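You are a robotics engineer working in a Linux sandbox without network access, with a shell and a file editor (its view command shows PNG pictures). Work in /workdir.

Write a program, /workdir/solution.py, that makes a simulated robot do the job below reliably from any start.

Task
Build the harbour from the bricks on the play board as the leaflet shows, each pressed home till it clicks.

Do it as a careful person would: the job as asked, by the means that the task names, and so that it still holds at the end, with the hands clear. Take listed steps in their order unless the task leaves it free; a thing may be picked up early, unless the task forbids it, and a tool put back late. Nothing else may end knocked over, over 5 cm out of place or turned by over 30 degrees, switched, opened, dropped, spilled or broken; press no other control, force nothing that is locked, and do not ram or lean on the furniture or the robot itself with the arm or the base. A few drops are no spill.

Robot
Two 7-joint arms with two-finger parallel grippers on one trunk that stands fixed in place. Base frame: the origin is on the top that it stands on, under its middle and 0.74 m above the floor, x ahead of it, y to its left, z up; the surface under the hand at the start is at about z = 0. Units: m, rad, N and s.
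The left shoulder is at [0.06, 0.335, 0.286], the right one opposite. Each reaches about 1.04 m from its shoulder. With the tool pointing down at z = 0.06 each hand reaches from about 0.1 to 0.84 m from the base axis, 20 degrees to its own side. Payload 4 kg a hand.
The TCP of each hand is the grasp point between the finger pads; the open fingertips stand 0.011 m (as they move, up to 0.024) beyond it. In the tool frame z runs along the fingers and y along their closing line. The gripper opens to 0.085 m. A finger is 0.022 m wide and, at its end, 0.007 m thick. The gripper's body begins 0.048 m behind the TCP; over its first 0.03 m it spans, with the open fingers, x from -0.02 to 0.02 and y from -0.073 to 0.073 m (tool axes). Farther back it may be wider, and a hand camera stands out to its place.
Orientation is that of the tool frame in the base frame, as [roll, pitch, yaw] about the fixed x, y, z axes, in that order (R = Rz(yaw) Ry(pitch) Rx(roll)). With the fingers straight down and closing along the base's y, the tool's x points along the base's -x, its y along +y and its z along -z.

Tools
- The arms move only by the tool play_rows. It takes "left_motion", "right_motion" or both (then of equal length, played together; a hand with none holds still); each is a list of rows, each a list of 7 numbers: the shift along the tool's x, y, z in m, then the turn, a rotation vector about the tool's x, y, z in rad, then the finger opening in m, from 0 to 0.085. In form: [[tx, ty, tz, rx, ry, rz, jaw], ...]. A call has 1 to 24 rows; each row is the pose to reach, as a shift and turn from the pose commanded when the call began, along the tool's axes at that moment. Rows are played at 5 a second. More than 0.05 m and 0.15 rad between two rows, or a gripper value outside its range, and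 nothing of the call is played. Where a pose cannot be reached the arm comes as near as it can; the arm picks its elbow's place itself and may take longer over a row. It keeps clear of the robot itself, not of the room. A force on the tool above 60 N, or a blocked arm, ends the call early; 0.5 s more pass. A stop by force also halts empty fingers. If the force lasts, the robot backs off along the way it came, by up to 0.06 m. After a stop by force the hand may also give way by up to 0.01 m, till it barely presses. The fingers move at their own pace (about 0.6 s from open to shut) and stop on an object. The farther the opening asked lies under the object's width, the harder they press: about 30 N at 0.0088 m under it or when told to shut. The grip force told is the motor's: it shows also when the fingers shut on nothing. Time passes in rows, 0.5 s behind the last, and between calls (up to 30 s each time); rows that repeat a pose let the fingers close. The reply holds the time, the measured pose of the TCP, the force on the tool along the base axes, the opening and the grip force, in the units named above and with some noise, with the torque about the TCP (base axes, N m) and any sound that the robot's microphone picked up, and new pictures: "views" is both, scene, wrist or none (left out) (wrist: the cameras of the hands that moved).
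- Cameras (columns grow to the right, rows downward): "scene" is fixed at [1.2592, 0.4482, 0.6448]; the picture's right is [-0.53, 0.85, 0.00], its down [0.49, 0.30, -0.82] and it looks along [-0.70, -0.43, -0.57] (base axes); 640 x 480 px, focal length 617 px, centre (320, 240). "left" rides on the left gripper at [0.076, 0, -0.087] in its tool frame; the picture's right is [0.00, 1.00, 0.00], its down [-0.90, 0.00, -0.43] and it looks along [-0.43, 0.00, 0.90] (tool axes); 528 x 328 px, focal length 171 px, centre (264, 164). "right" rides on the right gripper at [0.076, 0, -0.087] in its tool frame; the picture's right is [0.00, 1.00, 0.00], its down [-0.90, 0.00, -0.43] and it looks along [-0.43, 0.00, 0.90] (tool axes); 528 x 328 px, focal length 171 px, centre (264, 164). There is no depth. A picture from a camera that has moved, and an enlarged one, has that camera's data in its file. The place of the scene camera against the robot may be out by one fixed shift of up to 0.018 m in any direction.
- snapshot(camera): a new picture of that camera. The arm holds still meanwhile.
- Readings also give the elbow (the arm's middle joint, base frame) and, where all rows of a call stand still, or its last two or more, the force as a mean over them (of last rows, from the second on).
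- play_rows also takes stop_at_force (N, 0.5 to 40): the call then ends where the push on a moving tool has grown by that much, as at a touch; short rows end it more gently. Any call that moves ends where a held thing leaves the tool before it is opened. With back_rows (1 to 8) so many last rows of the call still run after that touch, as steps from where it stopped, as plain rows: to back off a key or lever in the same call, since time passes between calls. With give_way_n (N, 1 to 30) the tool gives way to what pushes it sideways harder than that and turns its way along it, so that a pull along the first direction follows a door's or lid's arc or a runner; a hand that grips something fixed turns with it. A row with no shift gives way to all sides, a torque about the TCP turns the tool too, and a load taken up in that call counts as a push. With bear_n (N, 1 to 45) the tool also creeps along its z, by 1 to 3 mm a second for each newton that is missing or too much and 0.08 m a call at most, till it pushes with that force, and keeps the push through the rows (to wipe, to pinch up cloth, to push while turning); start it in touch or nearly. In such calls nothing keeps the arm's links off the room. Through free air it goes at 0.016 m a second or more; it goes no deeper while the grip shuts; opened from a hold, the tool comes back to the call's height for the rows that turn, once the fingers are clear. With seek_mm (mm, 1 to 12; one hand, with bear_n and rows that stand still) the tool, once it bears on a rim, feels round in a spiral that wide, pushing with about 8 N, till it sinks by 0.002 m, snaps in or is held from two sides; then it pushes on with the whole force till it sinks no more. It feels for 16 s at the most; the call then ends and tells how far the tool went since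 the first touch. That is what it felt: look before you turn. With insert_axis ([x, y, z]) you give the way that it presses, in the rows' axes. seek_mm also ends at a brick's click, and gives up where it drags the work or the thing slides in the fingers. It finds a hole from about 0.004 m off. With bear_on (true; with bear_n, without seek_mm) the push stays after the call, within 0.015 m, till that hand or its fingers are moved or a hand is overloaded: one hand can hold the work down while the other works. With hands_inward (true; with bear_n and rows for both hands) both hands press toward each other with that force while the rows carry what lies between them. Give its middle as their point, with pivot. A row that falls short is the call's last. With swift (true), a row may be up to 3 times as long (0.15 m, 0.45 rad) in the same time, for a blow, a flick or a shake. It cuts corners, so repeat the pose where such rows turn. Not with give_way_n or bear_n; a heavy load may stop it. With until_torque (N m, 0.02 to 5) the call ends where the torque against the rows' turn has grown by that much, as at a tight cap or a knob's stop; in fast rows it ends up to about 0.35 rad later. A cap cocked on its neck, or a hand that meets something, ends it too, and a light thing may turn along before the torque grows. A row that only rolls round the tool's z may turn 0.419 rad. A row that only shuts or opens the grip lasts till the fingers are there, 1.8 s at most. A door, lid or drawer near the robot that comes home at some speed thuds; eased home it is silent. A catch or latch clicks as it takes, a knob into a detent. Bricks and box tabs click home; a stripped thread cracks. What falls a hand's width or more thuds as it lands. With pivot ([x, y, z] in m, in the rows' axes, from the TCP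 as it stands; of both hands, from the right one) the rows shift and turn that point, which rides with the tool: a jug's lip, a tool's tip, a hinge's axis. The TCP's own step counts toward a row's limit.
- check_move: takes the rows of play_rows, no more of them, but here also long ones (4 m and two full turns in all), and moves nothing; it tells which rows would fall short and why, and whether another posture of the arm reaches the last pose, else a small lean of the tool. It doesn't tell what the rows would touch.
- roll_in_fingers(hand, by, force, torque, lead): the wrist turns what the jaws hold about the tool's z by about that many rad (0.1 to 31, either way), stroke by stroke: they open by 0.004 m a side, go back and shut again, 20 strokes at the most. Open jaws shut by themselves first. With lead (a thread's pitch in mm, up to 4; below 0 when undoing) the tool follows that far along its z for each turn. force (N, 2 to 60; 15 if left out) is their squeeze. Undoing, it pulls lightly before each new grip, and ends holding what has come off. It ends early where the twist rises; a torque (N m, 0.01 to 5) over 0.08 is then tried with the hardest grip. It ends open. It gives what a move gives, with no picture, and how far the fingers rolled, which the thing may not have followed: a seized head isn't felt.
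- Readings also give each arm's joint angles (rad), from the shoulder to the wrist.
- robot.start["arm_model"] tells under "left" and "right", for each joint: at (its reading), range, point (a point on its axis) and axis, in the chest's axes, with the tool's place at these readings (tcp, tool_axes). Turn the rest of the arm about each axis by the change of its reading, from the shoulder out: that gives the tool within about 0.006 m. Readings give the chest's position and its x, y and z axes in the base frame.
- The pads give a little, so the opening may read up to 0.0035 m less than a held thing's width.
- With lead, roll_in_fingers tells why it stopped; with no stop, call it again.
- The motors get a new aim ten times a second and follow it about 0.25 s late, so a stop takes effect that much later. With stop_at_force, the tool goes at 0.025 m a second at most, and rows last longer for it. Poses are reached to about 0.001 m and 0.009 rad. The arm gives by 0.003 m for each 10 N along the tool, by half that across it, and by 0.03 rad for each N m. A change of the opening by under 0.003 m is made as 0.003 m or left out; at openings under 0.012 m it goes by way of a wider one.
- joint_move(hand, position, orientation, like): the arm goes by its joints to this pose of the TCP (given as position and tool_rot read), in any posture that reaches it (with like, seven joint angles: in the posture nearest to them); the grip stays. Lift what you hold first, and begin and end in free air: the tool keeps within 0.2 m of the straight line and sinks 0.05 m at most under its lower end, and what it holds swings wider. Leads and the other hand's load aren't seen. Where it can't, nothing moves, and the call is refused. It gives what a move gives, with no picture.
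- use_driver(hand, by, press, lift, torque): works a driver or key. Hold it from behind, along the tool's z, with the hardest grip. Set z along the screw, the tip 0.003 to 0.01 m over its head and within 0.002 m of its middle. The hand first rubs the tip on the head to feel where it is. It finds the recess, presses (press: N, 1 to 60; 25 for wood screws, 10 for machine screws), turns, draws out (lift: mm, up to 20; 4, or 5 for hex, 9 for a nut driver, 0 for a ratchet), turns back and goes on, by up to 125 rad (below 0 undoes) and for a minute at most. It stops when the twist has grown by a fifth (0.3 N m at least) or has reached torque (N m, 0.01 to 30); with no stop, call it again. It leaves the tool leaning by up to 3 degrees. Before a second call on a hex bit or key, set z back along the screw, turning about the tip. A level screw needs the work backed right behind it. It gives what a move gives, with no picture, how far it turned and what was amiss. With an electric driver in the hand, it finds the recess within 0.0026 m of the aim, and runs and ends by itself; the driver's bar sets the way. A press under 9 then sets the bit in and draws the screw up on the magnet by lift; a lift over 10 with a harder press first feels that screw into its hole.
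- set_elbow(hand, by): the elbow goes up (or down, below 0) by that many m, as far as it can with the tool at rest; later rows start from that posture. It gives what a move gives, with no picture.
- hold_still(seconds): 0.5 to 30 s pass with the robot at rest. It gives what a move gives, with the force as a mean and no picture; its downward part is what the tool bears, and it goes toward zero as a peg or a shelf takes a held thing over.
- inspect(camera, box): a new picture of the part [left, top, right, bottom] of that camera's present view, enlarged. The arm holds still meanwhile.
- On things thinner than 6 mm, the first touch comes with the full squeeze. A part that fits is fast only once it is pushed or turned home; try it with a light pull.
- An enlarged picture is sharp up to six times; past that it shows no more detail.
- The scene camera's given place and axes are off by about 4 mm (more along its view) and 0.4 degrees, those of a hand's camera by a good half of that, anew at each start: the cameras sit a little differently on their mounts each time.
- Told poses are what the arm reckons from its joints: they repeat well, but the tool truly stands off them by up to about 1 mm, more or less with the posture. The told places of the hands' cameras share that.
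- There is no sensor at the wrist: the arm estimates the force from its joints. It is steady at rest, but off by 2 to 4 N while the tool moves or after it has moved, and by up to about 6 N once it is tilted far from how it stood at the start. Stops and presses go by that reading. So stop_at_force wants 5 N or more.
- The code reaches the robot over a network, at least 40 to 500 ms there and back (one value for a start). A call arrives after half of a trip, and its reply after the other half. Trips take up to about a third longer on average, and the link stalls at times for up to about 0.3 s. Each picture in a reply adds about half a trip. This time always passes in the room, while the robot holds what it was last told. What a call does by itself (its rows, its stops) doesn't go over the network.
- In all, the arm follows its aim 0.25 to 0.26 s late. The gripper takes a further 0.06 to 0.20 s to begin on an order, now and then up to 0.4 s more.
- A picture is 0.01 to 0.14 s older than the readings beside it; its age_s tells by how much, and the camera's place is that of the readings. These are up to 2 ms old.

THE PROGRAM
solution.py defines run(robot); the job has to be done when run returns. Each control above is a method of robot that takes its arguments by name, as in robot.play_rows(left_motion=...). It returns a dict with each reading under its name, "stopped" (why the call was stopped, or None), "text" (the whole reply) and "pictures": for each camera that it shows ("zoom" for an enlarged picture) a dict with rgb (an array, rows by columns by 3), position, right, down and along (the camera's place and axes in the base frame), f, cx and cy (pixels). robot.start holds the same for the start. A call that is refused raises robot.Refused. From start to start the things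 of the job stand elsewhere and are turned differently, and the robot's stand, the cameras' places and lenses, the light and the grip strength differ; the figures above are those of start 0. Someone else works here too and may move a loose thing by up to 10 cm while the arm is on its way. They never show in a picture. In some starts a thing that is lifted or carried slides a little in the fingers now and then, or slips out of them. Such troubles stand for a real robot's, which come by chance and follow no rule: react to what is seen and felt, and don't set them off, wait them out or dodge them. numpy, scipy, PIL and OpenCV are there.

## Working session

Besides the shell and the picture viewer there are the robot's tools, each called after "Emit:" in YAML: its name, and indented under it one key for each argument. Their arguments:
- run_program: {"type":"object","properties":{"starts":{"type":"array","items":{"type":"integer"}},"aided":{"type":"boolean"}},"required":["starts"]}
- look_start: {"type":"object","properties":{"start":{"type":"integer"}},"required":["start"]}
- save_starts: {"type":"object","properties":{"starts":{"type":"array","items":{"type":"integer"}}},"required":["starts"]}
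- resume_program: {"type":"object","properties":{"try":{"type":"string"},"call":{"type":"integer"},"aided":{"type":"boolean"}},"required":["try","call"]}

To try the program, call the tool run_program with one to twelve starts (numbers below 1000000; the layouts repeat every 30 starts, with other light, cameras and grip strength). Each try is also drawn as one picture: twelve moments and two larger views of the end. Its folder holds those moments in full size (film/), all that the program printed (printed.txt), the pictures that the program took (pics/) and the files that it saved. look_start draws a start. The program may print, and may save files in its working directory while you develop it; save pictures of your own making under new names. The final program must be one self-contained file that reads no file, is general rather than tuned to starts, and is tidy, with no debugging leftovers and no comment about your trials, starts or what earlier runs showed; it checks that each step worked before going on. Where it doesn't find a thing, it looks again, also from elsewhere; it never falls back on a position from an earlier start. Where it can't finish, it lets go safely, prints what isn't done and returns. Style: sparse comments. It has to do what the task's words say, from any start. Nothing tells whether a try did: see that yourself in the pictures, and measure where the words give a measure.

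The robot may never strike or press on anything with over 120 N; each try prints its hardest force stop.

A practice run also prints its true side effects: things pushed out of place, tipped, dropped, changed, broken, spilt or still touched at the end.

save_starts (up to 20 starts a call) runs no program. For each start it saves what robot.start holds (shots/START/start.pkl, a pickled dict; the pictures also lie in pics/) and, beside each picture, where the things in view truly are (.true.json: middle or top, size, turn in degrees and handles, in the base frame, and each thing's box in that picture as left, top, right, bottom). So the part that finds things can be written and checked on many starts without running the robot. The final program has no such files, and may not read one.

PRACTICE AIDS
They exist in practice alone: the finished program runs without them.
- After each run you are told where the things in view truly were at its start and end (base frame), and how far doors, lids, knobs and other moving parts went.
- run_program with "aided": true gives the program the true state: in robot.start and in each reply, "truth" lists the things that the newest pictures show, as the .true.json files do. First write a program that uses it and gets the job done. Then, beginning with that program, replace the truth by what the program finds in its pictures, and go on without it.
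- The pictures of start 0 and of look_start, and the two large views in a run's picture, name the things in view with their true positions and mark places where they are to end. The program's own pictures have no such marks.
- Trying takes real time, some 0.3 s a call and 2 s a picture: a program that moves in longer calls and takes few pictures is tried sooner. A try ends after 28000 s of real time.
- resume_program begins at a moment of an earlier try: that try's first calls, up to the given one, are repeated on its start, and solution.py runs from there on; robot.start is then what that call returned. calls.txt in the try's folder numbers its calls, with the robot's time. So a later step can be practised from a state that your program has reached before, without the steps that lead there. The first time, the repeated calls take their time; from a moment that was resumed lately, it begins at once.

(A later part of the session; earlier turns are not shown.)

```bash
cd /workdir && sed -n 255,330p src/f_job.py; cat src/c_find.py
```

```text
                costs.append(min(seating(hand, bricks[k], hold, 2 * PITCH, space)[0] for hold in square_holds(bricks[k].shape)))
            total += min(costs) + min(max(costs), 5) / 2 + (np.inf if min(costs) > 4.5 else 0)
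            if total >= limit:
                return np.inf
        return total

    def choose_site(self):
        """Which way round to build, and the least shift of the plate that brings every seat within reach."""
        ways = [self.plate] + [self.plate @ frame(turn(np.pi * Z))] * (not self.built)
        inward = unit((self.board.point(-0.1, 0) - self.plate[:3, 3]) * (1, 1, 0))
        best, limit = None, np.inf
        for length in np.arange(0, 0.16, 0.015):
            for angle in (0, 0.4, -0.4, 0.8, -0.8) if length else (0,):
                shift = length * turn(angle * Z) @ inward
                for way in ways:
                    swept = hull_of('base').moved(shifted(way, shift))
                    toll = 300 * length + 8 * (length > 0) + 4 * sum(
                        swept.distance(brick.body.corners * (1, 1, 0) + 12 * MM * Z).min() < 5 * MM for brick in self.loose)
                    cost = toll + self.effort(shifted(way, shift), limit - toll) if toll < limit else np.inf
                    if cost < limit:
                        best, limit = (way, shift), cost
        if best is None:
            raise Mishap('there is no place for the plate within reach')
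        note('site', best[1], round(limit, 1))  #D
        return best

    def prepare_plate(self):
        self.plate, shift = self.choose_site()
        if shift.any():
            self.drag_plate(shift + 6 * MM * unit(shift))
        else:
            self.site = self.plate

    def drag_plate(self, shift):
        """Slides the plate over the board with the open fingertips on its studs."""
        goal = hull_of('base').moved(shifted(self.plate, shift))
        for brick in list(self.loose):
            if goal.distance(brick.body.corners * (1, 1, 0) + 12 * MM * Z).min() < 3 * MM:
                self.clear_away(brick, [goal])
        ways = []
        for (hand, space), ahead, yaw in product(self.spaces().items(), (0.015, 0.035), np.arange(12) * 30 * DEG):
            T = frame(pointing_down(yaw), self.plate[:3, 3] + ahead * unit(shift))
            T = shifted(T, (THIN + STUD_HEIGHT + fingertip(WIDE_OPEN) + 6 * MM) * Z)
            cost = sum(hand.strain(P) + space.crowding(hand_body(WIDE_OPEN), P) for P in (T, shifted(T, shift)))
            ways.append((cost + abs(T[:3, 1] @ unit(shift)) + 20 * ahead, hand, T))
        cost, hand, T = min(ways, key=lambda way: way[0])
        if cost == np.inf:
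            raise Mishap('the base plate is out of reach')
        self.bring(hand, hand.within_reach(shifted(T, 0.06 * Z)), WIDE_OPEN)
        if not self.plate_in_place(hand):
            return
        self.plate_known = False
        hand.glide(T)
        hand.glide(shifted(T, -9.5 * MM * Z), 1.5 * MM, stop_at_force=8)
        note('drag', hand.pose[:3, 3], hand.force)  #D
        hand.glide(shifted(hand.pose, shift), 8 * MM)
        hand.glide(shifted(hand.pose, 0.03 * Z))
        self.plate = shifted(self.plate, shift)

    def standoff(self, hand, T, by, body):
        """A pose some way back from T, along the tool if there is room for that."""
        space = self.spaces()[hand]
        ways = [hand.within_reach(P) for P in (backed(T, by), shifted(T, by * Z))]
        return max(ways, key=lambda P: min(space.gaps(body, P)[1][0], 5 * MM))

    def take(self, grasp):
        """Picks a brick up; False if things are not as they were, and it has to be planned for anew."""
        hand, brick, body = grasp.hand, grasp.brick, hand_body(grasp.opening)
        planned, others, self.last_seen = brick.pose, set(self.loose), brick.centre
        self.bring(hand, self.standoff(hand, grasp.tool, 0.085, body), grasp.opening)
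        self.study(self.look(hand, brick.centre, 0.07))
        if brick not in self.loose:
            self.letdowns.append(brick.centre)
            self.scan(hand, brick.centre, 0.14)
            return False
        room = self.spaces([brick])[hand].crowding(body, grasp.tool)


# ---------------------------------------------------------------- finding the board, the plate and the bricks

PLATE_HALF = np.array([6, 4]) * PITCH


def disc(radius):
    return cv2.getStructuringElement(cv2.MORPH_ELLIPSE, (2 * max(1, round(radius)) + 1,) * 2)


def patches(mask):
    """The connected parts of a mask, largest first."""
    count, labels, stats, _ = cv2.connectedComponentsWithStats(mask.astype(np.uint8))
    return [labels == k for k in sorted(range(1, count), key=lambda k: -stats[k, cv2.CC_STAT_AREA])[:30]]


class Board:
    """The play board; its x runs across it, away from the robot, and its y along it to the left."""

    def __init__(self, points):
        centre, size, angle = cv2.minAreaRect(points[:, :2].astype(np.float32))
        across = angle * DEG + (np.pi / 2 if size[0] > size[1] else 0)
        across += np.pi * (np.cos(across) * centre[0] + np.sin(across) * centre[1] < 0)
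        self.pose = frame(turn(across * Z), (*centre, 0))
        self.half = np.sort(size) / 2

    def point(self, x, y, z=0.0):
        return apply(self.pose, (x, y, z))

    def inset(self, points):
        """How far points lie inside the board's edge."""
        return (self.half - np.abs(apply(inverse(self.pose), points)[..., :2])).min(-1)

    def ground(self, points):
        return np.where(self.inset(points) > -3 * MM, BOARD_TOP, 0)

    def mask(self, view, near=0.0, far=0.0, right=0.0, left=0.0):
        """The pixels that show the board, with these margins."""
        pixels = plane_grid(*(np.arange(0.0, n, 2) for n in view.size), 0)[..., :2]
        local = apply(inverse(self.pose), view.at_height(pixels, BOARD_TOP))[..., :2]
        inside = ((local > -self.half - (near, right)) & (local < self.half + (far, left))).all(-1)
        return cv2.resize(inside.astype(np.uint8), tuple(view.size), interpolation=cv2.INTER_NEAREST)


def board_in_scene(view):
    """The patch of wood that the blue plate lies on, or None."""
    grid = plane_grid(np.arange(-0.3, 1.14, 3 * MM), np.arange(-1.0, 1.1, 3 * MM), BOARD_TOP)
    rgb = view.sample(view.rgb, view.project(grid)) * view.shows(grid)[..., None]
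    log = np.log(cv2.GaussianBlur(rgb, (0, 0), 1) + 0.016)
    tones = np.stack([log[..., 0] - log[..., 1], log[..., 2] - log[..., 1], log[..., 1]], -1)
    blue = (tones[..., 1] > 0.3) & (tones[..., 1] - tones[..., 0] > 0.45)
    for patch in patches(cv2.morphologyEx(blue.astype(np.uint8), cv2.MORPH_CLOSE, disc(1)))[:3]:
        plate = cv2.dilate(patch.astype(np.uint8), disc(2))
        ring = (cv2.dilate(plate, disc(9)) > cv2.dilate(plate, disc(2))) & (tones[..., 0] > 0)
        if not ring.any():
            continue
        off = tones - np.median(tones[ring], 0)
        wood = (np.abs(off[..., 0]) < 0.09) & (np.abs(off[..., 1]) < 0.17) & (off[..., 2] > -0.35)
        for part in patches(cv2.morphologyEx(wood.astype(np.uint8) | plate, cv2.MORPH_OPEN, disc(4))):
            if (part & patch).any():
                board = Board(grid[part])
                if 0.1 < board.half[0] < 0.25 and 0.3 < board.half[1] < 0.5:
                    return board
    return None


def board_in_views(views, rough):
    """The board's outline from balanced pictures taken above it."""
    grid = apply(rough.pose, plane_grid(*(np.arange(-h - 0.04, h + 0.04, 2 * MM) for h in rough.half), BOARD_TOP))
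    nearest, wood = np.full(grid.shape[:2], np.inf), np.zeros(grid.shape[:2], np.uint8)
    for view in views:
        far = np.where(view.shows(grid), np.linalg.norm(grid - view.eye, axis=-1), np.inf)
        seen = view.sample(view.colour('wood').astype(np.float32), view.project(grid)) > 0.5
        wood, nearest = np.where(far < nearest, seen, wood), np.minimum(far, nearest)
    parts = patches(cv2.morphologyEx(wood, cv2.MORPH_OPEN, disc(6)))
    parts = [grid[part] for part in parts if np.mean(rough.inset(grid[part]) > 0.02) > 0.5]
    if not parts:
        return rough
    board = Board(np.vstack(parts))
    return board if np.abs(board.half - rough.half).max() < 0.04 else rough


def level(T, height):
    return frame(turn(heading(T) * Z), (T[0, 3], T[1, 3], height))


def plate_by_colour(view, near, yaw):
    """Where the plate's rectangle covers most blue and least ground, within a quarter turn of this heading."""
    step, reach = 2 * MM, 130
    ticks = np.arange(-reach, reach + 1) * step
    grid = plane_grid(near[0] + ticks, near[1] + ticks, BOARD_TOP + THIN)
    votes = view.colour('blue').astype(np.float32) - view.colour('wood', 'mat')
    votes = view.sample(votes, view.project(grid)) * view.shows(grid).astype(np.float32)
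    window = plane_grid(ticks[70:-70], ticks[70:-70], 0)
    area, pose = 30e-4, None
    for R in (turn((yaw + angle * DEG) * Z) for angle in range(-90, 90, 3)):
        inside = (np.abs(window @ R)[..., :2] < PLATE_HALF).all(-1).astype(np.float32)
        score = cv2.filter2D(votes, -1, inside, borderType=cv2.BORDER_CONSTANT) * step ** 2
        if score.max() > area:
            area, pose = score.max(), frame(R, grid.reshape(-1, 3)[score.argmax()] - THIN * Z)
    return pose


def plate_mismatch(view, T):
    """The area in which a view shows ground where the plate should be, or blue beside it."""
    local = plane_grid(*(np.arange(-h - 0.04, h + 0.04, 2 * MM) for h in PLATE_HALF), THIN)
    inset, grid = (PLATE_HALF - np.abs(local[..., :2])).min(-1), apply(T, local)
    ground, blue = (view.sample(view.colour(*names).astype(np.float32), view.project(grid)) > 0.5
                    for names in (('wood', 'mat'), ('blue',)))
    beside = view.sample(view.mask_of(hull_of('base').moved(T).corners, 4).astype(np.float32), view.project(grid)) == 0
    return (view.shows(grid) & (ground & (inset > 4 * MM) | blue & beside)).sum() * (2 * MM) ** 2


def fit_plate(view, model, T, point, blockers=()):
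    """Fits the plate, with what is built on it, round a point; the pose given has to be right to half a stud."""
    T, prior = level(T, BOARD_TOP), spread([0.01, 0.01, 0.001], [0.003, 0.003, 0.1])
    fine = max(1.0, 0.3 * MM / view.pixel_size(point))
    fit = refine([view], model, T, prior, fine * np.array([3, 2.5, 2, 1.5, 1.5, 1.5]), blockers)
    if fit.support > 0.7:
        return fit
    pixel = max(0.7 * MM, view.pixel_size(point))
    crop = view.crop(point, min(0.12, 200 * view.pixel_size(point)), pixel)
    matcher, tries = Matcher(crop, np.zeros_like(crop.usable), round(7 * MM / pixel)), []
    for yaw in np.array([0, -1.5, 1.5, -3, 3, -5, 5]) * DEG:
        turned = frame(turn(yaw * Z), point - turn(yaw * Z) @ point) @ T
        score, found = matcher.best(model, turned, blockers, point)
        seen = crop.project(point + (found - turned)[:3, 3])
        tries.append((score, shifted(turned, crop.at_height(seen, point[2]) - point)))
    found = max(tries, key=lambda t: t[0])[1]
    other = refine([view], model, found, prior, fine * np.array([4, 3, 3, 2.5, 2, 2, 1.5, 1.5, 1.5]), blockers)
    return max(fit, other, key=lambda f: f.support)


def locate_plate(view, model, guesses, blockers):
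    """The plate's pose from a view of all of it; the guesses may be out by whole studs."""
    def climb(fit):
        steps = [fit.pose @ frame(None, step * PITCH) for step in box((-1, 0, 1), (-1, 0, 1), [0]) if step.any()]
        other = max((judge([view], model, T, blockers) for T in steps), key=lambda f: f.evidence)
        return climb(other) if other.evidence > fit.evidence and other.support > 0.3 else fit

    best = max((climb(fit_plate(view, model, T, apply(T, THIN * Z), blockers)) for T in guesses), key=lambda f: f.evidence)
    return fit_plate(view, model, best.pose, apply(best.pose, THIN * Z), blockers)


HUES = {'red': ('red', 'orange'), 'grey': ('grey', 'white', 'black'), 'white': ('white', 'grey')}
FAMILIES = (('red', 'orange'), ('yellow',), ('green',), ('black', 'grey', 'white'))
KINDS = sorted({step[:2] for step in DESIGN})


def colour_of(view, shape, T, blockers=()):
    """The colour of a brick at this pose, and how much of its outline that colour's family fills."""
    inside = cv2.erode(view.mask_of(apply(T, model_of(shape).corners)), disc(1)) & view.usable
    for solid in blockers:
        inside &= 1 - view.mask_of(solid.corners, 2)
    if inside.sum() < 30:
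        return None, 0

    def share(*names):
        return view.colour(*names)[inside > 0].mean()

    # Glare whitens a brick, so a hue or darkness outweighs white and grey.
    weights = {'white': 1, 'grey': 1, 'black': 2.5}
    colour = max((c for c, s in KINDS if s == shape), key=lambda c: share(*HUES.get(c, [c])) * weights.get(c, 4))
    if colour == 'orange' and share('orange') < share('red'):
        return None, 0
    own = share(*next(family for family in FAMILIES if colour in family))
    return colour, min(own + share('white') * (colour not in weights), 4 * own)


@lru_cache(None)
def attitudes(shape, stage):
    """Turns to try for a brick: flat on its underside, tilted over an edge, or lying on another face."""
    yaws = [turn(a * DEG * Z) for a in range(0, 90 * SHAPES[shape][3], 15)]
    if stage == 0:
        return yaws
    if stage == 1:
        return [turn(20 * DEG * way) @ R for way in circle(6) for R in yaws]
    return [turn(a * DEG * Z) @ facing_down(face) for face in lying_faces(shape) for a in range(0, 360, 15)]


def settle(view, shape, T, board, blockers=()):
    """The exact pose of a loose brick from a near one; flat on the board if it is close to that."""
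    model = model_of(shape)
    centre = apply(T, model.centre)
    pixel = max(0.3 * MM, 0.8 * view.pixel_size(centre))
    crop = view.crop(centre, model.radius + 10 * MM, pixel)
    reaches = [max(1.5, 1.6 * MM / pixel * 0.8 ** k) for k in range(9)]
    fit = refine([crop], model, T, spread([0.01, 0.01, 0.003], 0.2), reaches, blockers)
    flat = level(fit.pose, BOARD_TOP)
    ray = fit.pose[:3, 3] - view.eye
    if tilt(fit.pose) < 7 * DEG and abs(fit.pose[2, 3] - BOARD_TOP) < -0.02 * ray[2] and board.inset(flat[:3, 3]) > -3 * MM:
        flat[:3, 3] = view.eye + ray * (BOARD_TOP - view.eye[2]) / ray[2]
        other = refine([crop], model, flat, spread([0.01, 0.01, 0.0003], [0.002, 0.002, 0.2]), reaches[3:], blockers)
        if other.support > fit.support - 0.05:
            other.pose = level(other.pose, BOARD_TOP)
            return other
    return fit


def floors(view, pixel, board, supports):
    """The heights at which a brick that shows at this pixel may rest."""
    tops, covered = set(), False
    for solid in supports:
        top = solid.corners[:, 2].max()
        inside = -solid.distance(view.at_height(pixel, top + 10 * MM) - 12 * MM * Z)
        tops |= {round(top, 3)} if inside > -6 * MM else set()
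        covered |= inside > MM
    ground = [BOARD_TOP if board.inset(view.at_height(pixel, 20 * MM)) > -25 * MM else 0]
    return sorted(tops, reverse=True) + ground * (not covered)


def spill(view, mask, model, T):
    """How much of a narrow band round a brick's outline is in the mask as well."""
    outline = view.mask_of(apply(T, model.outline), 2)
    return mask[cv2.dilate(outline, disc(3)) > outline].mean()


def recognise(view, pixel, family, board, floor, blockers=()):
    """The brick of this colour family whose middle shows near the pixel, or None."""
    shapes = sorted({shape for colour, shape in KINDS if colour in family})
    crop = view.crop(view.at_height(pixel, floor + 11 * MM), 68 * MM, 0.8 * MM)
    mask = crop.colour(*family)
    matcher = Matcher(crop, mask, 10)
    found = []
    for stage in range(3):
        for shape in shapes:
            model, tries = model_of(shape), []
            for R in attitudes(shape, stage):
                rise = model.centre[2] - 3 * MM if stage == 1 else -((model.corners - model.centre) @ R[2]).min()
                tries.append(matcher.best(model, frame(R, view.at_height(pixel, floor + rise) - R @ model.centre), blockers))
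            tries.sort(key=lambda t: -t[0])
            prior = spread([0.01, 0.01, 0.004], 0.25 if stage else [0.08, 0.08, 0.25])
            for _, T in tries[:3 if stage else 6 if shape == 'round' else 2]:
                fit = refine([crop], model, T, prior, (4, 3, 3, 2, 2, 1.5), blockers)
                colour, filled = colour_of(crop, shape, fit.pose, blockers)
                if filled > 0.5 and fit.share > 0.6:
                    spilt = spill(crop, mask, model, fit.pose)
                    likely = 1 if tilt(fit.pose) < 45 * DEG else 0.7
                    found.append((fit.evidence * (1 - spilt) * filled * likely, fit, shape, spilt))
        if found:
            _, fit, shape, spilt = max(found, key=lambda f: f[0])
            on_board = board.inset(fit.pose[:3, 3]) > 12 * MM and tilt(fit.pose) < 5 * DEG
            if fit.support > 0.62 and spilt < 0.1 and (stage or on_board):
                break
    if not found:
        return None
    fit = settle(view, shape, fit.pose, board, blockers)
    colour, filled = colour_of(crop, shape, fit.pose, blockers)
    note('   seen', colour, shape, f't{tilt(fit.pose) / DEG:.0f} s{fit.support:.2f} h{fit.holes:.2f} f{filled:.2f} p{spilt:.2f}', fit.pose[:3, 3]) if fit.support > 0.45 and (fit.support < 0.7 or spilt > 0.2) else 0  #D
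    if fit.support < 0.45 + 0.4 * spilt + 0.08 * (fit.holes < 0.4) or filled < 0.5:
        return None
    return Brick(colour, shape, fit.pose, fit.support)


def blobs(view, board, known, afield=0.0):
    """Patches of brick colours on or beside the board that no known brick explains: (family, mask, pixel size)."""
    free = np.ones_like(view.usable)
    for brick in known:
        if view.pixel_size(brick.centre) > 0:
            free &= 1 - view.mask_of(apply(brick.pose, brick.model.outline), 2.5 * MM / view.pixel_size(brick.centre))
    size = view.pixel_size(view.at_height(view.size / 2, BOARD_TOP))
    found = []
    for family in FAMILIES:
        # The leaflet stands near the board's near edge, and the grey counter near its left one.
        mask = board.mask(view, 0.022 + afield, 0.06, 0.06, 0.038 if 'grey' in family else 0.06) & free
        mask &= view.colour(*family)
        mask = cv2.morphologyEx(mask, cv2.MORPH_CLOSE, disc(1.2 * MM / size))
        parts = patches(cv2.morphologyEx(mask, cv2.MORPH_OPEN, disc(2.5 * MM / size)))
        found += [(family, part, size) for part in parts if 1.8e-4 < part.sum() * size ** 2 < 90e-4]
    return found


def middle(mask):
    return np.argwhere(mask).mean(0)[::-1]


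def new_bricks(view, board, known, supports=(), afield=0.0):
    """The bricks that a picture shows whole, other than the known ones."""
    border = cv2.erode(view.usable, disc(2), borderValue=0) == 0
    found, queue = [], blobs(view, board, known, afield)
    while queue:
        family, blob, size = queue.pop(0)
        if border[blob].any():
            continue
        seeds = [middle(blob)]
        pixels = np.argwhere(blob)[:, ::-1].astype(np.float32)
        if len(pixels) * size ** 2 > 14e-4:
            seeds += list(cv2.kmeans(pixels, 2, None, (cv2.TERM_CRITERIA_MAX_ITER, 10, 0), 2, 0)[2])
        blockers = [b.body for b in known + found if np.linalg.norm(b.centre - view.at_height(seeds[0], 0.02)) < 0.1]
        best, most = None, 0
        for seed, floor in [(seed, floor) for seed in seeds for floor in floors(view, seed, board, supports)]:
            brick = recognise(view, seed, family, board, floor, blockers)
            if brick and all(b.hull.distance(brick.centre) > 0 for b in known + found):
                covered = view.mask_of(apply(brick.pose, brick.model.outline), 1.5 * MM / size)[blob].mean()
                upright = tilt(brick.pose) < 45 * DEG
                score = covered * (brick.support - 0.3) * (1 if upright else 0.75)
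                if score > most:
                    best, most = brick, score
                if covered > 0.85 and brick.support > 0.6 and upright:
                    break
        if best:
            found.append(best)
            queue += [b for b in blobs(view, board, known + found, afield) if b[0] == family and (b[1] & blob).any()]
    return found


def fit_held(view, shape, tool, hold, fingers_there):
    """The pose of a brick between the pads, where it may have slid and swivelled since it was last seen."""
    model, T = model_of(shape), tool @ inverse(hold)
    view = View(view.rgb, view.pose, view.f, view.centre)
    centre = apply(T, model.centre)
    crop = view.crop(centre, model.radius + 14 * MM, 0.3 * MM)
    spin = 0.3 if shape == 'round' else 0.025
    prior = spread([4 * MM, 0.8 * MM, 3 * MM], [0.025, 0.12, spin], tool)
    reaches = (6, 5, 4, 3, 2.5, 2, 2, 1.5, 1.5)
    best = refine([crop], model, T, prior, reaches, fingers_there)
    if best.support > 0.7:
        return best
    coarse = view.crop(centre, model.radius + 22 * MM, 0.6 * MM)
    matcher, tries = Matcher(coarse, np.zeros_like(coarse.usable), 20), []
    for pitch, sunk, yaw in product(range(-40, 41, 10), (-4, 0, 4, 8), (-30, -15, 0, 15, 30, 45) if spin > 0.1 else (0,)):
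        R = turn(pitch * DEG * tool[:3, 1]) @ T[:3, :3] @ turn(yaw * DEG * Z)
        tries.append(matcher.best(model, frame(R, centre + sunk * MM * tool[:3, 2] - R @ model.centre), fingers_there))
    for _, T in sorted(tries, key=lambda t: -t[0])[:4]:
        fit = refine([crop], model, T, prior, reaches, fingers_there)
        if fit.evidence > best.evidence:
            best = fit
    return best
```

```bash
cd /workdir && cat src/e_plan.py
```

```text
# ---------------------------------------------------------------- planning

HOVER = 36 * MM
STAGING = 10


class Bundle:
    """Solids stacked for quick tests."""

    def __init__(self, solids):
        self.corners, self.planes = (np.stack([np.resize(a, (max(map(len, arrays)), a.shape[1])) for a in arrays])
                                     for arrays in ([s.corners for s in solids], [s.planes for s in solids]))


@lru_cache(None)
def empty_hand(millimetres):
    return Bundle(fingers(millimetres) + [PALM] + HOUSING)


def hand_body(opening, load=None):
    if load is None:
        return empty_hand(round(opening / MM))
    return Bundle(fingers(round(opening / MM)) + [PALM] + HOUSING + [load])


def surroundings(board):
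    """Room to keep free beside the board: the counter with what stands on it, and the leaflet."""
    x, y = board.half
    return [Solid(apply(board.pose, corners)) for corners in (
        box((-x - 0.5, 0.058), (y + 0.058, y + 0.4), (-0.1, 0.183)),
        box((-x - 0.5, 0.03), (y + 0.135, y + 0.4), (0, 0.45)),
        np.vstack([box((-x - 0.3, -x - 0.02), (-0.29, 0.29), [0]), box((-x - 0.3, -x - 0.13), (-0.29, 0.29), [0.31])]))]


def column(place, radius, low, high):
    return Solid(np.vstack([radius * circle(8) + (*place[:2], z) for z in (low, high)]))


class Space:
    """What a hand has to keep clear of: small things, fixtures and the ground."""

    def __init__(self, board, things, fixtures):
        self.board, self.count = board, len(things)
        self.solids = Bundle(things + fixtures)
        self.middles = self.solids.corners.mean(1)[:, :2]

    def gaps(self, body, T, lifts=np.zeros(1)):
        """Least distances to the three, for each of the lifts."""
        near = np.linalg.norm(self.middles - T[:2, 3], axis=1) < 0.24
        near[self.count:] = True
        corners, planes = self.solids.corners[near], self.solids.planes[near]
        own_corners, own_planes = apply(T, body.corners), body.planes @ inverse(T)

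        def beyond(planes, corners, sign):
            distance = corners.transpose(1, 0, 2) @ planes[..., :3].reshape(-1, 3).T
            distance = distance.min(0).reshape(len(corners), *planes.shape[:2]) + planes[..., 3]
            return (distance + sign * lifts[:, None, None, None] * planes[..., 2]).max(-1)

        gap = np.maximum(beyond(planes, own_corners, 1).swapaxes(1, 2), beyond(own_planes, corners, -1)).min(-1)
        points = np.vstack([*own_corners, *(own_corners[:2] + np.roll(own_corners[:2], 4, axis=1)) / 2])
        split = near[:self.count].sum()
        return (gap[:, :split].min(1, initial=1), gap[:, split:].min(1),
                (points[:, 2] - self.board.ground(points)).min() + lifts)

    def crowding(self, body, T):
        """Zero with room to spare, infinite if the body would touch something."""
        things, fixtures, ground = np.ravel(self.gaps(body, T)) / MM
        if things < 1.5 or fixtures < 0 or ground < 0.8:
            return np.inf
        return 0.4 * max(0, 6 - things) + 0.1 * max(0, 15 - fixtures) + 0.5 * max(0, 3 - ground)


def route(hand, goal, space, body, low):
    """Poses that lead the hand to the goal, clear of everything; with low, no higher than that needs."""
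    start, spin = hand.pose, hand.spin_to(goal)
    way = goal[:3, 3] - start[:3, 3]
    rest = rotvec(start[:3, :3].T @ turn(-spin * Z) @ goal[:3, :3])
    length, turning = np.linalg.norm(way[:2]), abs(spin) + np.linalg.norm(rest)
    lifts = np.arange(0, 0.36, 0.008)
    best = None
    for begin, end in ((0, 1), (0.5, 1), (0, 0.5)):
        shares = np.linspace(0, 1, 2 + int(max(length / 0.025, turning / (end - begin) / 0.26)))
        floor = np.full_like(shares, min(start[2, 3], goal[2, 3])) if low else start[2, 3] + shares * way[2]
        poses, heights = [], []
        for share, z in zip(shares, floor):
            t = np.clip((share - begin) / (end - begin), 0, 1)
            T = frame(turn(t * spin * Z) @ start[:3, :3] @ turn(t * rest), (*(start[:2, 3] + share * way[:2]), z))
            things, fixtures, ground = space.gaps(body, hand.within_reach(T), lifts)
            free = (things > 10 * MM) & (fixtures > -2 * MM) & (ground > 10 * MM)
            poses.append(T)
            heights.append(z + lifts[free.argmax() if free.any() else np.argmax(np.minimum(things, fixtures))])
        heights[0], heights[-1] = max(heights[0], start[2, 3]), max(heights[-1], goal[2, 3])
        raised = np.mean(heights - floor)
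        if best is None or raised < best[0] - 0.015:
            best = raised, poses, np.array(heights), shares * length, floor
        if best[0] < 0.015:
            break
    _, poses, heights, along, floor = best
    slack = np.where(heights > floor, 0.03, 0)[:, None]
    heights = (heights[:, None] - 1.2 * np.maximum(np.abs(along[:, None] - along) - slack, 0) - 1e3 * (heights <= floor)[:, None])
    heights = np.maximum(heights.max(0), floor)
    corners = [hand.within_reach(shifted(T, (z - T[2, 3]) * Z)) for T, z in zip(poses, heights)]
    return even_rows([start, *corners, goal], 0.03 if low else 0.042)


def even_rows(corners, step):
    """Rows along a chain of poses, as long as the limits allow, with a row at each sharp corner."""
    fine = [T for a, b in zip(corners, corners[1:]) for T in line(a, b, step / 4)]
    rows, last = [], corners[0]
    for T, after in zip(fine, fine[1:] + fine[-1:]):
        ahead = inverse(last) @ after
        before, beyond = T[:3, 3] - last[:3, 3], after[:3, 3] - T[:3, 3]
        sharp = min(np.linalg.norm(before), np.linalg.norm(beyond)) > MM and unit(before) @ unit(beyond) < 0.6
        if sharp or T is after or np.linalg.norm(ahead[:3, 3]) > step or np.linalg.norm(rotvec(ahead)) > ROW_TURN:
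            rows.append(T)
            last = T
    return rows


@dataclass
class Grasp:
    """The hold is the tool's pose in the brick's frame."""
    cost: float
    hand: Hand
    brick: Brick
    hold: np.ndarray
    width: float
    opening: float

    @property
    def tool(self):
        return self.brick.pose @ self.hold

    @property
    def secure(self):
        return -6 * MM < self.hand.opening - self.width < 4 * MM

    @property
    def load(self):
        return hull_of(self.brick.shape).moved(inverse(self.hold))


def approaches(brick):
    """Turns of the tool in a brick's frame that set the pads on it, each with a cost."""
    down, upright = -brick.pose[2, :3], tilt(brick.pose) < 45 * DEG
    if brick.shape != 'round':
        axes = [X, Y, Z]
    else:
        axes = list(circle(24)[:12]) if upright else [Z, unit(np.cross(Z, down + 1e-3 * X))]
        axes += [X, Y] * int(tilt(brick.pose) > 135 * DEG)
    for closing in axes + [-axis for axis in axes]:
        if abs(closing @ down) > 0.68 or upright and abs(closing[2]) > 0.5:
            continue
        straight = -Z if upright else unit(down - closing * (closing @ down))
        awkward = 25 * (brick.shape == 'slope' and abs(closing[1]) < 0.5)
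        for pitch, roll in product((0, 8, -8, 16, -16, 26, -26, 36, -36, 46, -46, 56, -56), (0, 12, -12, 24, -24)):
            z = turn(pitch * DEG * closing) @ straight
            R = np.c_[np.cross(closing, z), closing, z] @ turn(roll * DEG * X)
            yield awkward + abs(roll) * 0.6 + abs(pitch) * 0.06 * upright, R, roll == 0


def turns_to_right(shape, down):
    """How many times a brick that lies with this way down has to be turned over."""
    if down[2] < -0.7:
        return 0
    return 2 if down[2] > 0.5 or shape == '2x6' and abs(down[1]) > 0.7 else 1


def landings(shape, hold):
    """Ways to set a held brick down: turns still to do after it, the face it lies on, its turn as it is let go."""
    model = model_of(shape)
    solid, towards = model.solids[0], hold[:3, 2]
    faces = [-Z, Z, unit(towards * (1, 1, 0) + 1e-3 * X)] if shape == 'round' else [-Z, *(
        sign * face for face in lying_faces(shape) for sign in (1, -1) if (solid.planes[:, :3] @ face * sign).max() > 0.99)]
    for face in faces:
        angle = np.arccos(np.clip(face @ towards, -1, 1))
        limit = (27 if face @ hold[:3, 0] > 0 else 57) * DEG
        axis = unit(np.cross(face, towards))
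        short = max(0, angle - limit)
        falls = turn((short + 10 * DEG * (short > 0)) * axis) @ face
        weight = solid.corners.mean(0)
        exits = -(solid.planes @ (*weight, 1)) / np.maximum(solid.planes[:, :3] @ falls, 1e-9)
        if short < 45 * DEG and solid.planes[exits.argmin(), :3] @ face > 0.9:
            yield turns_to_right(shape, face), face, facing_down(turn(short * axis) @ face), short


def seating(hand, seat, hold, width, space):
    """The cost and the tool's pose for pressing a brick in this hold onto its seat."""
    best = np.inf, None
    nx = SHAPES[seat.shape][0]
    grip = apply(hold, (0, 0, fingertip(width) - 6 * MM))
    if lean(hold) > 13 * DEG or np.linalg.norm(grip[:2]) > (7 if nx == 2 else 14) * MM:
        return best
    for quarters in range(0, 4, SHAPES[seat.shape][3]):
        T = seat.pose @ frame(turn(quarters * np.pi / 2 * Z)) @ hold
        cost = max(hand.strain(T), hand.strain(shifted(T, HOVER * Z)))
        if cost < best[0]:
            cost += space.crowding(hand_body(width + 7 * MM), T)
            if cost < best[0]:
                best = cost, T
    return best


def plan_grasp(brick, seat, spaces, limit=np.inf):
    """The best way to take a brick on its way to the seat (or, with no seat, just to move it), or None."""
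    model, ways = brick.model, []
    turns = turns_to_right(brick.shape, -brick.pose[2, :3])
    for cost, R, square in approaches(brick):
        width = np.ptp(model.outline @ R[:, 1])
        centre = model.centre + R[:, 1] * (np.ptp(model.outline @ R[:, 1]) / 2 + (model.outline @ R[:, 1]).min()
                                           - model.centre @ R[:, 1])
        T = brick.pose @ frame(R, centre - fingertip(min(width, WIDE_OPEN)) * R[:, 2])
        if width > 76 * MM or lean(T) > 60 * DEG:
            continue
        cost += 2 * lean(T) ** 2 + 2 * (width > 50 * MM)
        strains = [(hand, hand.strain(T)) for hand in spaces]
        direct = square and seat is not None and lean(R) < 10 * DEG
        for hand, strain in strains:
            if strain < np.inf:
                ways.append((cost + strain + STAGING * (not direct), direct, hand, R, centre, width))
    depths = ((4.6, 0), (2.4, 0.3), (0, 1.5), (-2.5, 4))
    if brick.shape == 'plate':
        depths = ((2.1, 0), (4.6, 1), (1.2, 1.5), (0.2, 4), (-1.2, 12))
    best = None
    for base, direct, hand, R, centre, width in sorted(ways, key=lambda way: way[0]):
        if base >= limit:
            break
        left = min((landing[0] + landing[3] / 3 for landing in landings(brick.shape, frame(R))), default=np.inf)
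        base += STAGING * left * (1.5 if left >= turns > 0 else 1)
        long = np.ptp(model.corners @ R[:, 0]) > 55 * MM and abs(R[2, 0]) < 0.75
        slides = ((0, 0), (4.5, 0.9)) + (((12, 2.4), (22, 4.4)) if long else ((9, 5),) * (brick.shape != 'round'))
        options = sorted({(shallow + off + tight, depth, side * slide, gap) for (depth, shallow), (slide, off), side, (gap, tight)
                          in product(depths, slides, (1, -1), ((14, 0), (8, 1.5)))})
        for extra, depth, slide, gap in options:
            cost = base + extra
            if cost >= limit:
                break
            hold = frame(R, centre + R @ (slide * MM, 0, depth * MM - fingertip(width)))
            opening, T = min(width + gap * MM, WIDE_OPEN), brick.pose @ hold
            space = spaces[hand]
            worst = min(np.ravel(space.gaps(hand_body(opening), T))) if extra == 0 else 0
            if worst < -16 * MM - 16 * MM * long:
                break
            cost += space.crowding(hand_body(opening), T)
            if cost < limit:
                closed = space.gaps(hand_body(width), T)[2][0]
                cost += np.inf if closed < 0.5 * MM or hand.strain(T) == np.inf else 0
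            if cost < limit and direct:
                cost += min(STAGING, seating(hand, seat, hold, width, space)[0])
            if cost < limit:
                best, limit = Grasp(cost, hand, brick, hold, width, opening), cost
    return best


def resting(model, R, spot):
    """The pose of a brick in this attitude with its lowest point at the spot's height."""
    return frame(R, spot - ((model.outline - model.centre) @ R[2]).min() * Z - R @ model.centre)


def square_holds(shape):
    """The plain holds from straight above."""
    place = model_of(shape).centre + (fingertip(2 * PITCH) - (1.2 if shape == 'plate' else 2.4) * MM) * Z
    return [frame(pointing_down(yaw), place) for yaw in np.arange(4) * np.pi / 2 if SHAPES[shape][3] == 1 or yaw % np.pi == 0]


def plan_rest(grasp, seat, spaces, board, keep_off):
    """Where to set a held brick down so that it is easy to take again: the tool's pose and the brick's, or None."""
    hand, shape, space = grasp.hand, grasp.brick.shape, spaces[grasp.hand]
    model = model_of(shape)
    spots = apply(board.pose, plane_grid(*(np.arange(-h, h, 0.02) for h in board.half), BOARD_TOP).reshape(-1, 3))
    spots = spots[board.inset(spots) > model.radius + 0.015]
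    things = [Solid(None, planes) for planes in space.solids.planes[:space.count]]
    room = np.min([solid.distance(spots + 4 * MM * Z) for solid in things]
                  + [solid.distance(spots + 4 * MM * Z) - 0.025 for solid in keep_off], 0) - model.radius
    aim = hand.pose[:3, 3] if seat is None else (hand.pose[:3, 3] + seat.centre) / 2
    costs = 6 * np.linalg.norm((spots - aim)[:, :2], axis=1) + 150 * np.maximum(0.03 - room, 0)
    costs += 30 * np.maximum(model.radius + 0.07 - board.inset(spots), 0)
    onward = [] if seat is None else [(taker, hold, seating(taker, seat, hold, 2 * PITCH, spaces[taker])[0])
                                      for taker in spaces for hold in square_holds(shape)]
    onward = [way for way in onward if way[2] < np.inf]
    body, ways = hand_body(min(grasp.width + 10 * MM, WIDE_OPEN)), []
    for turns, face, R, short in landings(shape, grasp.hold):
        for spot, cost in zip(spots[room > 5 * MM], costs[room > 5 * MM]):
            ways += [(cost + STAGING * (turns + short / 3), turns, spot, yaw, R, face) for yaw in range(0, 360, 30)]
    best, limit = None, np.inf
    for cost, turns, spot, yaw, R, face in sorted(ways, key=lambda way: way[0]):
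        if cost >= limit:
            break
        T = resting(model, turn(yaw * DEG * Z) @ R, spot) @ grasp.hold
        pose = resting(model, turn(yaw * DEG * Z) @ facing_down(face), spot)
        cost += max(hand.strain(T), hand.strain(shifted(T, 0.04 * Z)))
        if cost < limit and onward and turns == 0:
            after, taker, hold = min(((taker.strain(pose @ hold) + toll, taker, hold) for taker, hold, toll in onward),
                                     key=lambda way: way[0])
            if cost + after < limit:
                after += spaces[taker].crowding(hand_body(46 * MM), pose @ hold)
            cost += min(after, STAGING) - min(way[2] for way in onward)
        if cost < limit:
            T = shifted(T, max(0, 1.5 * MM - space.gaps(body, T)[2][0]) * Z)
            cost += space.crowding(body, T)
        if cost < limit:
            best, limit = (T, pose), cost
    return best
```

```bash
cd /workdir && cat src/a_geom.py
```

```text
"""Builds the brick harbour of the leaflet with two arms and their hand cameras."""
from contextlib import suppress
from dataclasses import dataclass
from functools import lru_cache
from itertools import product

import cv2
import numpy as np
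from numpy.lib.stride_tricks import sliding_window_view
from scipy.spatial import ConvexHull
from scipy.spatial.transform import Rotation

MM = 0.001
DEG = np.pi / 180
X, Y, Z = np.eye(3)
PITCH = 16 * MM
COURSE = 19.2 * MM
THIN = 6.4 * MM
STUD_HEIGHT = 4.2 * MM
STUD_RADIUS = 4.65 * MM
HOLE_RADIUS = 2.9 * MM
PLAY = 0.27 * MM
SLOPE_LIP = 7.2 * MM
BOARD_TOP = 9 * MM

# The leaflet's steps: colour, shape, first column, first row, course, half turns.
DESIGN = (
    ('grey', '2x4', 0, 0, 0, 0), ('grey', '2x4', 4, 0, 0, 0), ('grey', '2x4', 8, 0, 0, 0),
    ('red', '2x4', 0, 0, 1, 0), ('yellow', '2x4', 4, 0, 1, 0), ('white', 'round', 10, 0, 1, 0),
    ('red', '2x4', 0, 0, 2, 0), ('red', 'round', 10, 0, 2, 0),
    ('green', 'slope', 4, 0, 2, 1), ('green', 'slope', 6, 0, 2, 0),
    ('black', 'slope', 0, 0, 3, 1), ('black', 'slope', 2, 0, 3, 0), ('white', 'round', 10, 0, 3, 0),
    ('yellow', '2x2', 10, 0, 4, 0), ('red', 'plate', 10, 0, 5, 0),
    ('orange', '2x6', 1, 5, 0, 0), ('green', 'round', 10, 5, 0, 0),
    ('white', '2x2', 2, 5, 1, 0), ('white', 'slope', 4, 5, 1, 0),
    ('black', 'round', 2, 5, 2, 0))


# ---------------------------------------------------------------- geometry

def unit(v):
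    return v / (np.linalg.norm(v, axis=-1, keepdims=True) + 1e-12)


def wrap(a):
    return (a + np.pi) % (2 * np.pi) - np.pi


def turn(vector):
    return cv2.Rodrigues(np.asarray(vector, float))[0]


def rotvec(R):
    return Rotation.from_matrix(R[:3, :3]).as_rotvec()


def frame(R=None, p=(0, 0, 0)):
    T = np.eye(4)
    if R is not None:
        T[:3, :3] = R
    T[:3, 3] = p
    return T


def inverse(T):
    return frame(T[:3, :3].T, -T[:3, :3].T @ T[:3, 3])


def apply(T, points):
    return np.asarray(points) @ T[:3, :3].T + T[:3, 3]


def shifted(T, by):
    return frame(T[:3, :3], T[:3, 3] + by)


def pointing_down(yaw):
    return turn(yaw * Z) @ np.diag([1.0, -1, -1])


def heading(T):
    return np.arctan2(T[1, 0], T[0, 0])


def tilt(T):
    return np.arccos(np.clip(T[2, 2], -1, 1))


def box(*spans):
    return np.array(list(product(*spans)), float)


def plane_grid(xs, ys, z):
    x, y = np.meshgrid(xs, ys)
    return np.stack([x, y, np.full_like(x, z)], -1)


def circle(n):
    a = (np.arange(n) + 0.5) * 2 * np.pi / n
    return np.c_[np.cos(a), np.sin(a), np.zeros(n)]


class Solid:
    """A convex body."""

    def __init__(self, corners, planes=None):
        self.corners = corners
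        if planes is None:
            planes = ConvexHull(corners).equations
            planes = planes[np.unique(planes.round(5) + 0.0, axis=0, return_index=True)[1]]
        self.planes = planes

    def moved(self, T):
        return Solid(apply(T, self.corners), self.planes @ inverse(T))

    def distance(self, points):
        return (points @ self.planes[:, :3].T + self.planes[:, 3]).max(-1)

    def hides(self, points, eye, grow):
        a = points @ self.planes[:, :3].T + self.planes[:, 3] - grow
        b = self.planes[:, :3] @ eye + self.planes[:, 3] - grow
        t = a / (a - b + 1e-15)
        enter = np.where(a > 0, np.where(b > 0, 2, t), 0).max(1)
        return enter < np.where((b > 0) & (a <= 0), t, 1).min(1)


# ---------------------------------------------------------------- shapes

EDGE, SMOOTH, RIM, HOLE = range(4)


class Model:
    """Solids and studs, with samples of their edges: point, direction, both face normals, kind, length."""

    def __init__(self, solids, studs, samples):
        self.solids, self.studs, self.samples = solids, studs, samples
        self.corners = np.vstack([s.corners for s in solids])
        self.centre = (self.corners.min(0) + self.corners.max(0)) / 2
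        self.radius = np.linalg.norm(self.corners - self.centre, axis=1).max()
        tips = studs[:, None] + STUD_RADIUS * circle(8) + STUD_HEIGHT * Z
        self.outline = np.vstack([self.corners, tips.reshape(-1, 3)])

    def moved(self, T):
        s = self.samples.copy()
        s[:, :12] = (s[:, :12].reshape(-1, 4, 3) @ T[:3, :3].T).reshape(-1, 12)
        s[:, :3] += T[:3, 3]
        return Model([b.moved(T) for b in self.solids], apply(T, self.studs), s)

    def seen_from(self, eye):
        """The samples in sight, and which of them lie on the silhouette."""
        s = self.samples
        ray = unit(eye - s[:, :3])
        a, b, kind = (ray * s[:, 6:9]).sum(1), (ray * s[:, 9:12]).sum(1), s[:, 12]
        contour = a * b < 0
        keep = np.where(kind == HOLE, a > 0.3, np.where(kind == SMOOTH, contour, np.maximum(a, b) > 0))
        if len(self.solids) > 1 or eye[2] < self.corners[:, 2].max():
            for solid in self.solids:
                keep[keep] = ~solid.hides(s[keep, :3], eye, -0.3 * MM)
        body = np.flatnonzero(keep & (kind <= SMOOTH))
        if len(self.studs) and len(body):
            start = s[body, None, :3] - self.studs
            way = (eye - s[body, :3])[:, None]
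            ends = np.stack([-start[..., 2], STUD_HEIGHT - start[..., 2]]) / (way[..., 2] + 1e-12)
            low, high = ends.min(0).clip(0, 1), ends.max(0).clip(0, 1)
            t = (-(start * way)[..., :2].sum(-1) / ((way[..., :2] ** 2).sum(-1) + 1e-12)).clip(low, high)
            miss = np.linalg.norm((start + t[..., None] * way)[..., :2], axis=-1)
            keep[body] = ~((miss < STUD_RADIUS) & (high > low)).any(1)
        return s[keep], (contour & (kind <= SMOOTH))[keep]


def edge_samples(solid, spacing):
    on = np.abs(solid.corners @ solid.planes[:, :3].T + solid.planes[:, 3]) < 1e-6
    rows = []
    for i, j in zip(*np.nonzero(np.triu(on.astype(int) @ on.T >= 2, 1))):
        a, b = solid.corners[[i, j]]
        n1, n2 = solid.planes[on[i] & on[j]][:2, :3]
        length = np.linalg.norm(b - a)
        count = max(1, round(length / spacing))
        for t in (np.arange(count) + 0.5) / count:
            rows.append([*(a + t * (b - a)), *unit(b - a), *n1, *n2, SMOOTH if n1 @ n2 > 0.95 else EDGE,
                         length / count])
    return np.array(rows)


def stud_samples(studs, count):
    rows = []
    for stud, out in product(studs, circle(count)):
        along = [-out[1], out[0], 0]
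        for radius, kind, share in ((STUD_RADIUS, RIM, 0.5), (HOLE_RADIUS, HOLE, 1.5)):
            rows.append([*(stud + STUD_HEIGHT * Z + radius * out), *along, *Z, *out, kind,
                         share * 2 * np.pi * radius / count])
    return np.array(rows).reshape(-1, 14)


# studs along x, studs along y, height, quarter turns after which it looks the same
SHAPES = {'2x4': (4, 2, COURSE, 2), '2x6': (6, 2, COURSE, 2), '2x2': (2, 2, COURSE, 1),
          'round': (2, 2, COURSE, 1), 'slope': (2, 2, COURSE, 4), 'plate': (2, 2, THIN, 1),
          'base': (12, 8, THIN, 2)}


@lru_cache(None)
def model_of(shape):
    """Origin in the middle of the underside; a slope falls towards +x."""
    nx, ny, height, _ = SHAPES[shape]
    a, b = nx * PITCH / 2 - PLAY, ny * PITCH / 2 - PLAY
    studs = box((np.arange(nx) - (nx - 1) / 2) * PITCH, (np.arange(ny) - (ny - 1) / 2) * PITCH, [height])
    corners = box((-a, a), (-b, b), (0, height))
    if shape == 'round':
        corners = np.vstack([a * circle(32), a * circle(32) + height * Z])
    elif shape == 'slope':
        corners = np.vstack([box((-a, a), (-b, b), [0]), box((-a, 0), (-b, b), [height]),
                             box([a], (-b, b), [SLOPE_LIP])])
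        studs = studs[studs[:, 0] < 0]
    solid = Solid(corners)
    fine = shape != 'base'
    return Model([solid], studs, np.vstack([edge_samples(solid, (2.5 if fine else 3) * MM),
                                            stud_samples(studs, 12 if fine else 8)]))


def assembly(parts):
    """One model of several (shape, pose) parts, without the studs that are covered."""
    models = [model_of(shape).moved(T) for shape, T in parts]
    solids = [m.solids[0] for m in models]
    samples = np.vstack([m.samples for m in models])
    studs = np.vstack([m.studs for m in models])
    for solid in solids:
        studs = studs[solid.distance(studs + 2 * MM * Z) > 0]
    return Model(solids, studs, samples)


@lru_cache(None)
def hull_of(shape):
    """A simple body round a brick and its studs."""
    model = model_of(shape)
    (a, b, height), top = model.corners.max(0), model.outline[:, 2].max()
    if shape == 'round':
        ring = a / np.cos(np.pi / 8) * circle(8)
        return Solid(np.vstack([ring, ring + top * Z]))
    if shape == 'slope':
        return Solid(np.vstack([box((-a, a), (-b, b), [0]), box((-a, -3 * MM), (-b, b), [top]),
                                box([a], (-b, b), [SLOPE_LIP])]))
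    return Solid(box((-a, a), (-b, b), (0, top)))


def facing_down(normal):
    """The least turn that makes a face's normal point down."""
    axis = np.cross(normal, -Z)
    return turn(np.arccos(np.clip(-normal[2], -1, 1)) * (unit(axis) if np.linalg.norm(axis) > 1e-6 else Y))


@lru_cache(None)
def lying_faces(shape):
    """The normals of the faces, other than the underside, that a brick can lie on."""
    if shape == 'slope':
        return -X, Y, -Y, unit(np.array([COURSE - SLOPE_LIP, 0, PITCH]))
    return {'round': (X, unit(X + Y), Z), '2x2': (X, Z), 'plate': (X, Z)}.get(shape, (X, Y, Z))


@dataclass(eq=False)
class Brick:
    colour: str
    shape: str
    pose: np.ndarray
    support: float = 1.0

    def __str__(self):
        return f'{self.colour} {self.shape}'

    @property
    def model(self):
        return model_of(self.shape)

    @property
    def centre(self):
        return apply(self.pose, self.model.centre)

    @property
    def body(self):
        return self.model.solids[0].moved(self.pose)

    @property
    def hull(self):
        return hull_of(self.shape).moved(self.pose)

    def moved(self, T):
        return Brick(self.colour, self.shape, T @ self.pose, self.support)


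def seats():
    """The bricks of the harbour in the order of building, in the frame of the base plate."""
    return [Brick(colour, shape, frame(turn(halves * np.pi * Z), (
        (column + SHAPES[shape][0] / 2 - 6) * PITCH, (3 - row) * PITCH, THIN + course * COURSE)))
        for colour, shape, column, row, course, halves in DESIGN]


# ---------------------------------------------------------------- the gripper

WIDE_OPEN = 85 * MM
WRIST = 310 * MM


def fingertip(opening):
    """How far the fingertips stand beyond the TCP."""
    return np.sqrt((57.1 * MM) ** 2 - (opening / 2 - 4.9 * MM) ** 2) - 32 * MM


@lru_cache(None)
def fingers(millimetres):
    half, tip = millimetres / 2, fingertip(millimetres * MM) / MM
    parts = [box((-11, 11), (half, half + 7.5), (tip - 38, tip)),
             box((-8, 8), (half, half + 13.5), (tip - 40, tip - 6)),
             np.vstack([box((-15, 15), (half, half + 16), [tip - 37]), box((-8, 8), [half + 33], [tip - 42]),
                        box((-8, 8), [63 + 0.26 * half], [-62 - 0.4 * half])]),
             np.vstack([box((-20, 20), (half - 1, half + 14), [tip - 43]), box((-20, 20), [6], [-66]),
                        box((-8, 8), [63 + 0.26 * half], [-80 - 0.4 * half, -62 - 0.4 * half])])]
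    return [Solid(corners * (MM, side * MM, MM)) for corners in parts for side in (1, -1)]


PALM = Solid(box((-20, 20), (-40, 40), (-95, -62)) * MM)
HOUSING = [Solid(corners * MM) for corners in (
    np.vstack([41 * circle(8) - 90 * Z, 41 * circle(8) - 170 * Z]),
    np.vstack([43 * circle(8) - 170 * Z, 52 * circle(8) - 350 * Z]),
    box((30, 97), (-15, 15), (-125, -78)),
    box((-57, -30), (-20, 20), (-120, -76)),
    box((30, 76), (-47, 47), (-175, -122)))]


@lru_cache(None)
def pad_marks():
    """The light flanks of the open pads, and the far edges of their rubber, in the tool frame."""
    rows = []
    for side in (1, -1):
        a, b, c, d, e, f = np.array([[10.7, 44.35, 7.9], [10.7, 49.6, 7.9], [10.7, 49.6, -26.5], [10.7, 44.35, -26.5],
                                     [-11.3, 42.85, 3], [-11.3, 42.85, -26.5]]) * (MM, side * MM, MM)
        for p, q, normal, kind in ((a, b, Z, EDGE), (b, c, -side * Y, HOLE), (c, d, Z, HOLE),
                                   (d, a, side * Y, HOLE), (e, f, -side * Y, EDGE)):
            rows += [[*(p + t * (q - p)), *unit(q - p), *X, *normal, kind, 2.5 * MM]
                     for t in np.linspace(0.15, 0.85, 8)]
    return Model([Solid(box((-MM, MM), (-MM, MM), (-MM, MM)))], np.zeros((0, 3)), np.array(rows))
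```

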